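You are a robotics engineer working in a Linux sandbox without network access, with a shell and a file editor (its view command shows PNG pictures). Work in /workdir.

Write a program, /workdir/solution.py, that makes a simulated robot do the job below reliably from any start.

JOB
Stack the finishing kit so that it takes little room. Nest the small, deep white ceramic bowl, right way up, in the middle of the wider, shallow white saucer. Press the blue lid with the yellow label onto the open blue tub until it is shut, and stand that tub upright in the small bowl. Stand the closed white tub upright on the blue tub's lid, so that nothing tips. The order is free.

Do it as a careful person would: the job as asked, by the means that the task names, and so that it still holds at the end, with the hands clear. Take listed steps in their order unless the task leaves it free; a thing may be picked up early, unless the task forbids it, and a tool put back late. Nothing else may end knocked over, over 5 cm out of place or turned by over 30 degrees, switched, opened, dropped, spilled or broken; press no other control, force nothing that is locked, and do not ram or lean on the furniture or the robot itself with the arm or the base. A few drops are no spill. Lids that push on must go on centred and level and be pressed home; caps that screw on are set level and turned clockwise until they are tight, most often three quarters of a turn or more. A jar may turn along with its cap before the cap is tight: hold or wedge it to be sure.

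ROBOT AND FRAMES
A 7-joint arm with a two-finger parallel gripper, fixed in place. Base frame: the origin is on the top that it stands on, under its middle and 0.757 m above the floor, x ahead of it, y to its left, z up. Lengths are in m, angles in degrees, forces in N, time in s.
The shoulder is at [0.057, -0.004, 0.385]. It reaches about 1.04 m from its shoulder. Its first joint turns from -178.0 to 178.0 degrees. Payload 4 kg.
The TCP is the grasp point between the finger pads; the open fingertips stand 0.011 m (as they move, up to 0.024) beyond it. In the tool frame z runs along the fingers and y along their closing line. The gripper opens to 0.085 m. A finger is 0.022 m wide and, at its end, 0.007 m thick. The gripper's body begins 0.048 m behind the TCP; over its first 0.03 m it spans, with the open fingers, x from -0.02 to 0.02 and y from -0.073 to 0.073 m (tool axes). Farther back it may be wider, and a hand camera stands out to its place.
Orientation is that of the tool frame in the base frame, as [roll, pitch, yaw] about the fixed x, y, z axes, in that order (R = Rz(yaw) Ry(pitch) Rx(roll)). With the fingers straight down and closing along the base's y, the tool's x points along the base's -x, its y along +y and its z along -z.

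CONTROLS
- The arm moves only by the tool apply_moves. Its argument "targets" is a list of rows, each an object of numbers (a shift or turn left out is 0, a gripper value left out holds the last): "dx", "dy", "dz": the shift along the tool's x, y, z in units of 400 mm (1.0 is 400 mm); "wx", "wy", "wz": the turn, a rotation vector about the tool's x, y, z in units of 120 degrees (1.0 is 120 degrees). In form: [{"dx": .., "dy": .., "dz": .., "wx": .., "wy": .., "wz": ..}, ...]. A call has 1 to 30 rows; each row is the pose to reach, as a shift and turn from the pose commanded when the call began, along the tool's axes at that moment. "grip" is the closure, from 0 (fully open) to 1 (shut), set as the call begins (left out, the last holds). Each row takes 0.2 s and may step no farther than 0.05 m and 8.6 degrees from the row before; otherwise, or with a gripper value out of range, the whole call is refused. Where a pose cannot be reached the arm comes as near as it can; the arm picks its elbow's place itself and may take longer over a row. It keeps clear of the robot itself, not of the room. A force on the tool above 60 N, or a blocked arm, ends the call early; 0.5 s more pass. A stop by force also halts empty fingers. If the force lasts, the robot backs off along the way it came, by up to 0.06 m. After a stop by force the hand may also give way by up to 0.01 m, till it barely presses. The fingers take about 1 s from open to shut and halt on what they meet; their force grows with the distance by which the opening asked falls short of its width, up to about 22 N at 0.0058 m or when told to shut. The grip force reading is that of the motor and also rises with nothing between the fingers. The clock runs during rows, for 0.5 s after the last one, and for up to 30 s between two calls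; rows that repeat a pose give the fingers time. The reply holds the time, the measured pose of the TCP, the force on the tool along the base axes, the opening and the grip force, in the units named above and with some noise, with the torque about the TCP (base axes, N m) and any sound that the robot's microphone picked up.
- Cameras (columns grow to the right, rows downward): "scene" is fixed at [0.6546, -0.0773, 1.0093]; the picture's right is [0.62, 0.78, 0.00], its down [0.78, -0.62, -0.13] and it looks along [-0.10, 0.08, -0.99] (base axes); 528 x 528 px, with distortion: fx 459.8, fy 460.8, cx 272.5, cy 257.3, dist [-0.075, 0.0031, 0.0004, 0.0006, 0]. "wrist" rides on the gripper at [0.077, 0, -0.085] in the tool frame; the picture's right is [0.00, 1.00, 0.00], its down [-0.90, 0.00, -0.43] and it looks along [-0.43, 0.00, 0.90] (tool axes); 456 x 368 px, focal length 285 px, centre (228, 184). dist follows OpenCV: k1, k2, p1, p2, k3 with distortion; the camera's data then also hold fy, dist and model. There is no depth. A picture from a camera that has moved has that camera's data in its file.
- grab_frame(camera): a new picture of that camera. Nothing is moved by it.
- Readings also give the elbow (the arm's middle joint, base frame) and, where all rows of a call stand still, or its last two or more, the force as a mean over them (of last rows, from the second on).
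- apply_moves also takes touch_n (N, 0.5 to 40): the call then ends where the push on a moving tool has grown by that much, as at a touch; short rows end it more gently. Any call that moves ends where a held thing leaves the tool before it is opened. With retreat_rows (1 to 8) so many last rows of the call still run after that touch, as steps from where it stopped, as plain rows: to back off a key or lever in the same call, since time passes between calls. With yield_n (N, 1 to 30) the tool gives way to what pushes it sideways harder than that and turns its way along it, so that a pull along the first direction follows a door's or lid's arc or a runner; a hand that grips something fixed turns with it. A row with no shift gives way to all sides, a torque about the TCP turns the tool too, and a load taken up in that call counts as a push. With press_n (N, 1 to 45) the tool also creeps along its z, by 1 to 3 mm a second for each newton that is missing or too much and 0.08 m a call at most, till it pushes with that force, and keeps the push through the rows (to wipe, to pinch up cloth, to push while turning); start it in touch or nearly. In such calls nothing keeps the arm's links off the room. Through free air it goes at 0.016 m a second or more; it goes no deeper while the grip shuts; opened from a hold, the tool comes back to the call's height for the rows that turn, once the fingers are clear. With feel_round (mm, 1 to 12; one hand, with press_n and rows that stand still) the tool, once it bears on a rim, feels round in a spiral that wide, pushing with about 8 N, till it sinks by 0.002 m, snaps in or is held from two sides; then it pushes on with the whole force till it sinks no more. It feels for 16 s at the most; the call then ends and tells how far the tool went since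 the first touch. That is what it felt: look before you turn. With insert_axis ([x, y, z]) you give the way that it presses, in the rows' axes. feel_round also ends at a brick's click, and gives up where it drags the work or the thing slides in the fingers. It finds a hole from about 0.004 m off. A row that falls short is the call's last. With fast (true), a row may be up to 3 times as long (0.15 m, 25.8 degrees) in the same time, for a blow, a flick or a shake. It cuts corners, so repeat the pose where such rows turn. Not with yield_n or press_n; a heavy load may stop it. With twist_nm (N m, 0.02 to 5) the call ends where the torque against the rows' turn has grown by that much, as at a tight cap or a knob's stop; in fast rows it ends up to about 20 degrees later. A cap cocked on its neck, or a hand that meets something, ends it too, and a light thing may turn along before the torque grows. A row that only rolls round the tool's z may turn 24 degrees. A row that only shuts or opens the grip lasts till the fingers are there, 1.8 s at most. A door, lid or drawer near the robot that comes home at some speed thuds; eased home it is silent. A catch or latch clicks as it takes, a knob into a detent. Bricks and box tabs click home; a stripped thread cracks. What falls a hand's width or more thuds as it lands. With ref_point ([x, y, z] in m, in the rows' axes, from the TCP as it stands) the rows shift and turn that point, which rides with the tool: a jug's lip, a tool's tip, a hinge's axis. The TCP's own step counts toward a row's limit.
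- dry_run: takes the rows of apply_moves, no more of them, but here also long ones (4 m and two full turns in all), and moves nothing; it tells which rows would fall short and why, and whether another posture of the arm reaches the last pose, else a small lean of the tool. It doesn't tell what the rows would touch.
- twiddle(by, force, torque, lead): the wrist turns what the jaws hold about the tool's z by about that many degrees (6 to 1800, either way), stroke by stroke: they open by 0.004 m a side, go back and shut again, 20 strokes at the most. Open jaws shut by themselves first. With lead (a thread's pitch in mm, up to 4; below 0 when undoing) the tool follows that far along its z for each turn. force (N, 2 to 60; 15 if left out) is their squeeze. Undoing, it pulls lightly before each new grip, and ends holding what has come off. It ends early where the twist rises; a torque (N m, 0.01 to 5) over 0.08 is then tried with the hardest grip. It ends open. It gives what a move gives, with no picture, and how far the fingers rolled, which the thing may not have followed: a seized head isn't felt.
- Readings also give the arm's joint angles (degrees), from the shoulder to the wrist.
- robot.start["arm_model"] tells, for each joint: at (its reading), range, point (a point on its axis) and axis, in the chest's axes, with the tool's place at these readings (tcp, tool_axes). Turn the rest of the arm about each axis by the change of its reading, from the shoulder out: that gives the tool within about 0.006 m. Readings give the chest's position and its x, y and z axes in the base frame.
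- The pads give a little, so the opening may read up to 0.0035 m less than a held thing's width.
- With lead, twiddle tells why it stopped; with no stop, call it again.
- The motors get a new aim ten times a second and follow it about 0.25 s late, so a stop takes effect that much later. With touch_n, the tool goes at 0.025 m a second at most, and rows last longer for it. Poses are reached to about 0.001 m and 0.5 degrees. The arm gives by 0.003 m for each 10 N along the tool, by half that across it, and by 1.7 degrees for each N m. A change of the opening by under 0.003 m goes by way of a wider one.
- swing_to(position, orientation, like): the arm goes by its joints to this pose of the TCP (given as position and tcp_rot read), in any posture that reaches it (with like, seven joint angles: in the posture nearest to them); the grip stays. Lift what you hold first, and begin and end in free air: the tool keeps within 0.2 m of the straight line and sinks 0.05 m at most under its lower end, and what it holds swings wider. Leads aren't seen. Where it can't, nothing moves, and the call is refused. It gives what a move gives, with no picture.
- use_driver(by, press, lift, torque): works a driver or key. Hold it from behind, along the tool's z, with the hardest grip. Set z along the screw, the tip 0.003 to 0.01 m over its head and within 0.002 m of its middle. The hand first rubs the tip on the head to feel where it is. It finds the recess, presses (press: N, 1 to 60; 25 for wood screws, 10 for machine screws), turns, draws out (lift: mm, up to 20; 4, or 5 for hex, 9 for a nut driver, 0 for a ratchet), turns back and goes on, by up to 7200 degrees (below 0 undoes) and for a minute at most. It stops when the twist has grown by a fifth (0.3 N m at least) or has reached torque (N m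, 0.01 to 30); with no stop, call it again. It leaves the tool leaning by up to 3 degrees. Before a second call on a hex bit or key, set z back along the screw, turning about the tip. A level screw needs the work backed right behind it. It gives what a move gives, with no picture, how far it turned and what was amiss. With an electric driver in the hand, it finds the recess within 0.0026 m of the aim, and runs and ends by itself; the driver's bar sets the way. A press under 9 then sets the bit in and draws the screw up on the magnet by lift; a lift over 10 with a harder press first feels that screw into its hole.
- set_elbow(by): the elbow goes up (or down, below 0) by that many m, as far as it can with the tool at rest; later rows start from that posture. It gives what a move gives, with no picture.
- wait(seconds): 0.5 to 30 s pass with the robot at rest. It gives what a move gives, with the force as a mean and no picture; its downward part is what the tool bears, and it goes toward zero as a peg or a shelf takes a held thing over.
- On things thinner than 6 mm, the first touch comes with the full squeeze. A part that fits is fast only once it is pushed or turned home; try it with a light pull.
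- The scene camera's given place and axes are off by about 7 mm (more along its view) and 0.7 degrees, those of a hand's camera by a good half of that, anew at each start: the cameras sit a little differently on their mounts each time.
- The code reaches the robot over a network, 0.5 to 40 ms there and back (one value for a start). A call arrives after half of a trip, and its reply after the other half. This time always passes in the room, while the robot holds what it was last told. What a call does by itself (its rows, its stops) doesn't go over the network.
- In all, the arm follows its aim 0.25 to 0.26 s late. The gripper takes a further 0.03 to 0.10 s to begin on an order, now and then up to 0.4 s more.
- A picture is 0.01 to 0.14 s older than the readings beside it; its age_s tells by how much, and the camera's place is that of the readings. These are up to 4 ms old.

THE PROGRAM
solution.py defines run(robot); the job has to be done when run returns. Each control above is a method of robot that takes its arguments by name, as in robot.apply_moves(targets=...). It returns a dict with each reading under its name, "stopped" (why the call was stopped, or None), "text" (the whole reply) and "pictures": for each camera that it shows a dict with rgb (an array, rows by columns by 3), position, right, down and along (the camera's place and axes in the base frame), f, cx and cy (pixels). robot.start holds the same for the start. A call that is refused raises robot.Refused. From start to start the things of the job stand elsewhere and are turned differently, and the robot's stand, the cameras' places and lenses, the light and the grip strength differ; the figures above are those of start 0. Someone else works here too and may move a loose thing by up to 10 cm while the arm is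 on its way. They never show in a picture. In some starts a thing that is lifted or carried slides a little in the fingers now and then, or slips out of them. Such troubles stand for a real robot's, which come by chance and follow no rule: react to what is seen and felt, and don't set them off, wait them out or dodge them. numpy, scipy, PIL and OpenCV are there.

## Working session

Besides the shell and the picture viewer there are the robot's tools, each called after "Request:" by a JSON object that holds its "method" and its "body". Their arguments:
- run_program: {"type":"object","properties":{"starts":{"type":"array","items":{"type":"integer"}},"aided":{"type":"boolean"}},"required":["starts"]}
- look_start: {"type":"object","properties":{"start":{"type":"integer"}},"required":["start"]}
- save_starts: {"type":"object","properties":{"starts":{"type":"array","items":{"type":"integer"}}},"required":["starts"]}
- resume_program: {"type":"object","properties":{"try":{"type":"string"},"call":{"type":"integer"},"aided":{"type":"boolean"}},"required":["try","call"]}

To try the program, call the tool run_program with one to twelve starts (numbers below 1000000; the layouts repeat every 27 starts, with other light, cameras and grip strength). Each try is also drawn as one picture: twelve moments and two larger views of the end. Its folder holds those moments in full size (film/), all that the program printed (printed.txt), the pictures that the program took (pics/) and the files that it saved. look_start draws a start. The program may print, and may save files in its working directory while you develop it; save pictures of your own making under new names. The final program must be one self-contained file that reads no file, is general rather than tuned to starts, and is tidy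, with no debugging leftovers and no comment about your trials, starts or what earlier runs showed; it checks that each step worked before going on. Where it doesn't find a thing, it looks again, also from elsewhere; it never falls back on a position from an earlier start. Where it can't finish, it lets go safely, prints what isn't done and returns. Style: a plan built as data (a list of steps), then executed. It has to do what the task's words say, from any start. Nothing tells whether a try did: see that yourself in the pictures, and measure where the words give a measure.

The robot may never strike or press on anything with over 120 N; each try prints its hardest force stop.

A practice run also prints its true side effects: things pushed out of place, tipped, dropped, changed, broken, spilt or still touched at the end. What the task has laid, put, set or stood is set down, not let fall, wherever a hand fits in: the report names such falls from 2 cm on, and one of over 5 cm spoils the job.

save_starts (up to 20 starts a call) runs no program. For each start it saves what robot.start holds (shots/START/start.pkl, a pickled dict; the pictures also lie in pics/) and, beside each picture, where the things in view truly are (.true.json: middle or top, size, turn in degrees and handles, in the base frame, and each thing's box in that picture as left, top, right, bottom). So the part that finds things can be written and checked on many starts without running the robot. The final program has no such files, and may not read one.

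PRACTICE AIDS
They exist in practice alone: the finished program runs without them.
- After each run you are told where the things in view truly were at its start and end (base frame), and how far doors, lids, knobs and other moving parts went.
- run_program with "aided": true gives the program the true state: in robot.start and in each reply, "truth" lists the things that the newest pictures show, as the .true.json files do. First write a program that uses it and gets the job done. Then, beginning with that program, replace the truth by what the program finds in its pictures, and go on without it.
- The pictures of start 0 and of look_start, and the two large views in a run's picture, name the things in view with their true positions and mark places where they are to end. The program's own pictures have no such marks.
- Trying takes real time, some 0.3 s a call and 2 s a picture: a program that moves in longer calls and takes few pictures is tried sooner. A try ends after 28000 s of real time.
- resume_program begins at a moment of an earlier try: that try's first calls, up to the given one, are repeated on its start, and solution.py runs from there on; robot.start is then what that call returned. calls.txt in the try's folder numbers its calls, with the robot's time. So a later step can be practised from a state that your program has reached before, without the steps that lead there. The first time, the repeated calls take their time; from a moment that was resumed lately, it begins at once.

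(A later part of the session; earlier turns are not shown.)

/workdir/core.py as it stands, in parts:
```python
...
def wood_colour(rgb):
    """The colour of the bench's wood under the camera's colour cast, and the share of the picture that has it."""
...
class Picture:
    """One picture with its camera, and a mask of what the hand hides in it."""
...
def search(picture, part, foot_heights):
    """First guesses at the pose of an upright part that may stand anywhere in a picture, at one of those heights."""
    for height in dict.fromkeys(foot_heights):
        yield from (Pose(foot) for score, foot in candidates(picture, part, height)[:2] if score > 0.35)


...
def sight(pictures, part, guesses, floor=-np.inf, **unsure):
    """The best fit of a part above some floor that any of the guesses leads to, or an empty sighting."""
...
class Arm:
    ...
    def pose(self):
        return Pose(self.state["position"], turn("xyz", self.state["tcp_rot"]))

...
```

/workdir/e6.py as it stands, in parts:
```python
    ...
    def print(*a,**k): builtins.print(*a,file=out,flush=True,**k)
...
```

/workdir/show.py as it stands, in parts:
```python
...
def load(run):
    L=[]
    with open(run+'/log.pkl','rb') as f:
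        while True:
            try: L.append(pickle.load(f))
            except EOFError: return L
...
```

```bash
cd /workdir && cat > v/ends.py <<'E'
import glob, os, re
from PIL import Image, ImageDraw
runs = sorted(glob.glob('runs/03[567]_start*'), key=lambda r:(r[5:8], int(r.split('start')[1])))
W=170
sheet = Image.new('RGB',(W*9,W*4))
for i,r in enumerate(runs):
    pics = sorted(glob.glob(r+'/pics/*wrist*.png')+glob.glob(r+'/pics/*wrist*.jpg'))
    im = Image.open(pics[-2]).convert('RGB')
    cx,cy=228+8,184-17-18
    t = im.crop((cx-85,cy-85,cx+85,cy+85))
    ImageDraw.Draw(t).text((3,3), r.split('start')[1], fill=(0,255,0))
    sheet.paste(t,((i%9)*W,(i//9)*W))
sheet.save('v/ends.png')
print(len(runs))
E
python v/ends.py; for r in runs/03[567]_start*; do if [ -s $r/printed.txt ]; then echo "$r: $(cut -c1-75 $r/printed.txt | tr '\n' '|')"; fi; done; md5sum solution.py runs/03[567]_start*/solution.py | cut -d' ' -f1 | sort | uniq -c; ls runs/037_start1000/pics | head -5; ls runs/037_start1000/pics | wc -l
```

```text
36
runs/035_start406: Trying again: a move ended early (stopped in row 9: the held thing left the|
runs/035_start408: Trying again: the open blue tub is not where it was.|
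runs/035_start414: Trying again: the small bowl is not where it was.|
runs/035_start415: Trying again: a move ended early (stopped in row 8: the held thing left the|
runs/036_start419: Trying again: the small bowl is not where it was.|
runs/036_start423: Trying again: a move ended early (stopped in row 6: the held thing left the|
runs/036_start426: Trying again: the open blue tub is not where it was.|
runs/037_start1000: Trying again: the small bowl is not where it was.|
runs/037_start424242: Trying again: the small bowl is not where it was.|
runs/037_start429: Trying again: the small bowl is not where it was.|
runs/037_start430: Trying again: a move ended early (stopped in row 6: the held thing left the|
runs/037_start431: Trying again: a move ended early (stopped in row 8: the held thing left the|
runs/037_start7777: Trying again: the small bowl is not where it was.|Trying again: a move ended early (stopped in row 8: the held thing left the|
     37 499e555f7fe98e6b4f7f10a545aa2b41
000_scene.json
000_scene.png
000_wrist.json
000_wrist.png
007_wrist.json
182
```

View /workdir/v/ends.png

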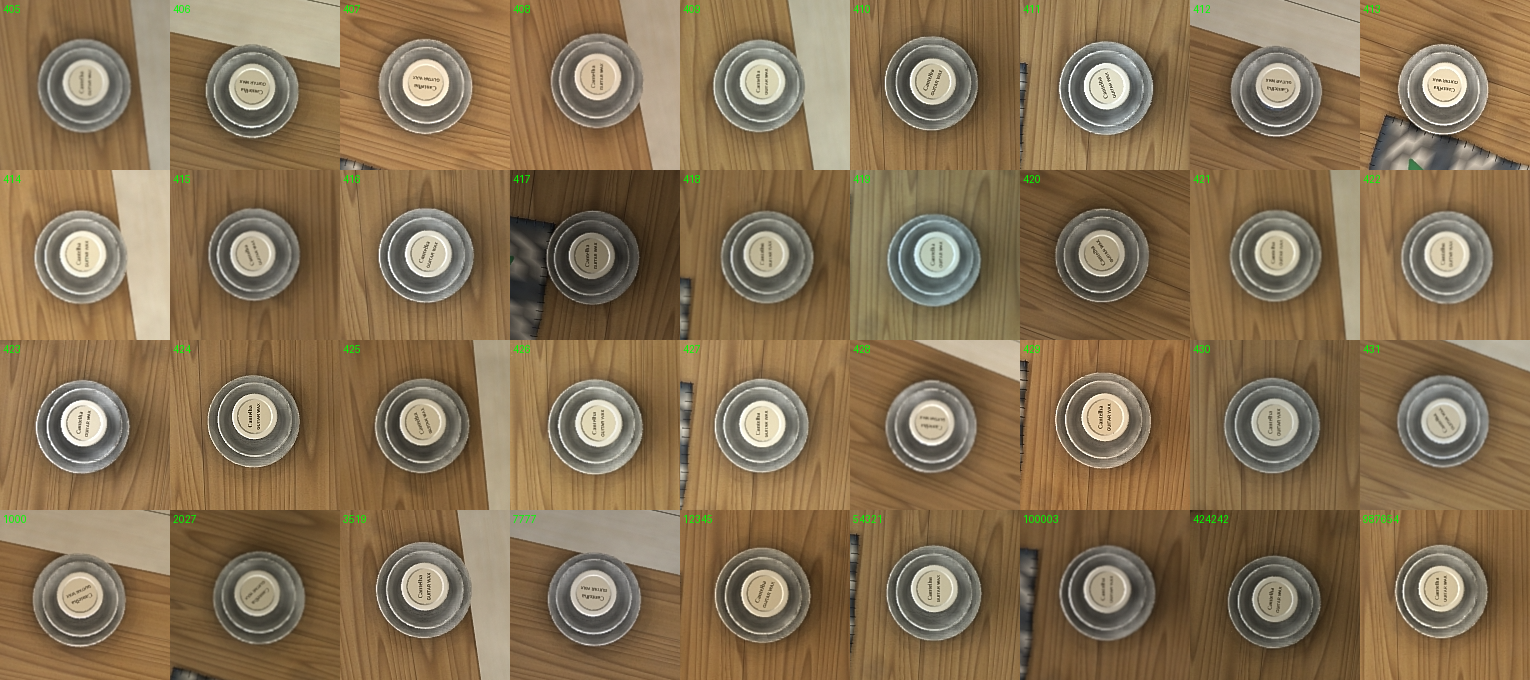

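```bash
cd /workdir && cat runs/037_start1000/pics/007_wrist.json | head -c 600; echo; cat > v/moved.py <<'E'
import glob, json, sys, numpy as np
from PIL import Image
sys.path.insert(0,'.')
import core as c
from multiprocessing import Pool
cases=[('035_start408',c.OPEN_TUB,0),('036_start426',c.OPEN_TUB,0),('035_start414',c.BOWL,0),('036_start419',c.BOWL,0),('037_start429',c.BOWL,0),('037_start1000',c.BOWL,-.003),('037_start7777',c.BOWL,-.003),('037_start424242',c.BOWL,0)]
def work(case):
    run,part,level=case
    files=sorted(glob.glob(f'runs/{run}/pics/*_wrist.png'))[1:60]
    wood=None; out=[]
    for f in files:
        d=json.load(open(f[:-4]+'.json')); d['rgb']=np.array(Image.open(f).convert('RGB'))
        w=c.wood_colour(d['rgb'])
        wood=w if wood is None or w[1]>wood[1] else wood
        p=c.Picture(d,wood[0])
        s=c.sight([p],part,c.search(p,part,[level]))
        if s.pose and s.support>0.8:
            xy=s.pose.p[:2]
            if not out or np.hypot(*(xy-out[-1][1]))>0.015: out.append((f.split('/')[-1][:3],xy))
    return run,part.name,[(n,np.round(xy,3).tolist()) for n,xy in out]
with Pool(4) as pool:
    for r in pool.map(work,cases): print(r)
E
OMP_NUM_THREADS=1 OPENBLAS_NUM_THREADS=1 python v/moved.py; cmp core.py solution.py && echo same
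```

```text
{"position": [0.6197, 0.3781, 0.4285], "right": [0.528, -0.8492, 0.0091], "down": [-0.8471, -0.5258, 0.0774], "along": [-0.0609, -0.0486, -0.997], "f": 285.1, "cx": 228.0, "cy": 184.0, "age_s": 0.04}
('035_start408', 'open blue tub', [('007', [0.796, 0.206]), ('140', [0.796, 0.111])])
('036_start426', 'open blue tub', [('009', [0.836, 0.159]), ('144', [0.772, 0.088])])
('035_start414', 'small bowl', [('008', [0.818, -0.005]), ('077', [0.848, 0.047]), ('127', [0.689, -0.096])])
('036_start419', 'small bowl', [('008', [0.847, 0.004]), ('081', [0.805, -0.074]), ('119', [0.704, 0.018])])
('037_start429', 'small bowl', [('008', [0.77, -0.054]), ('083', [0.72, 0.019]), ('139', [0.607, 0.037])])
('037_start1000', 'small bowl', [('007', [0.752, 0.235]), ('087', [0.775, 0.189])])
('037_start7777', 'small bowl', [('007', [0.756, 0.232]), ('087', [0.809, 0.305])])
('037_start424242', 'small bowl', [('042', [0.733, 0.717]), ('081', [0.688, 0.745]), ('126', [0.519, 0.573])])
same
```

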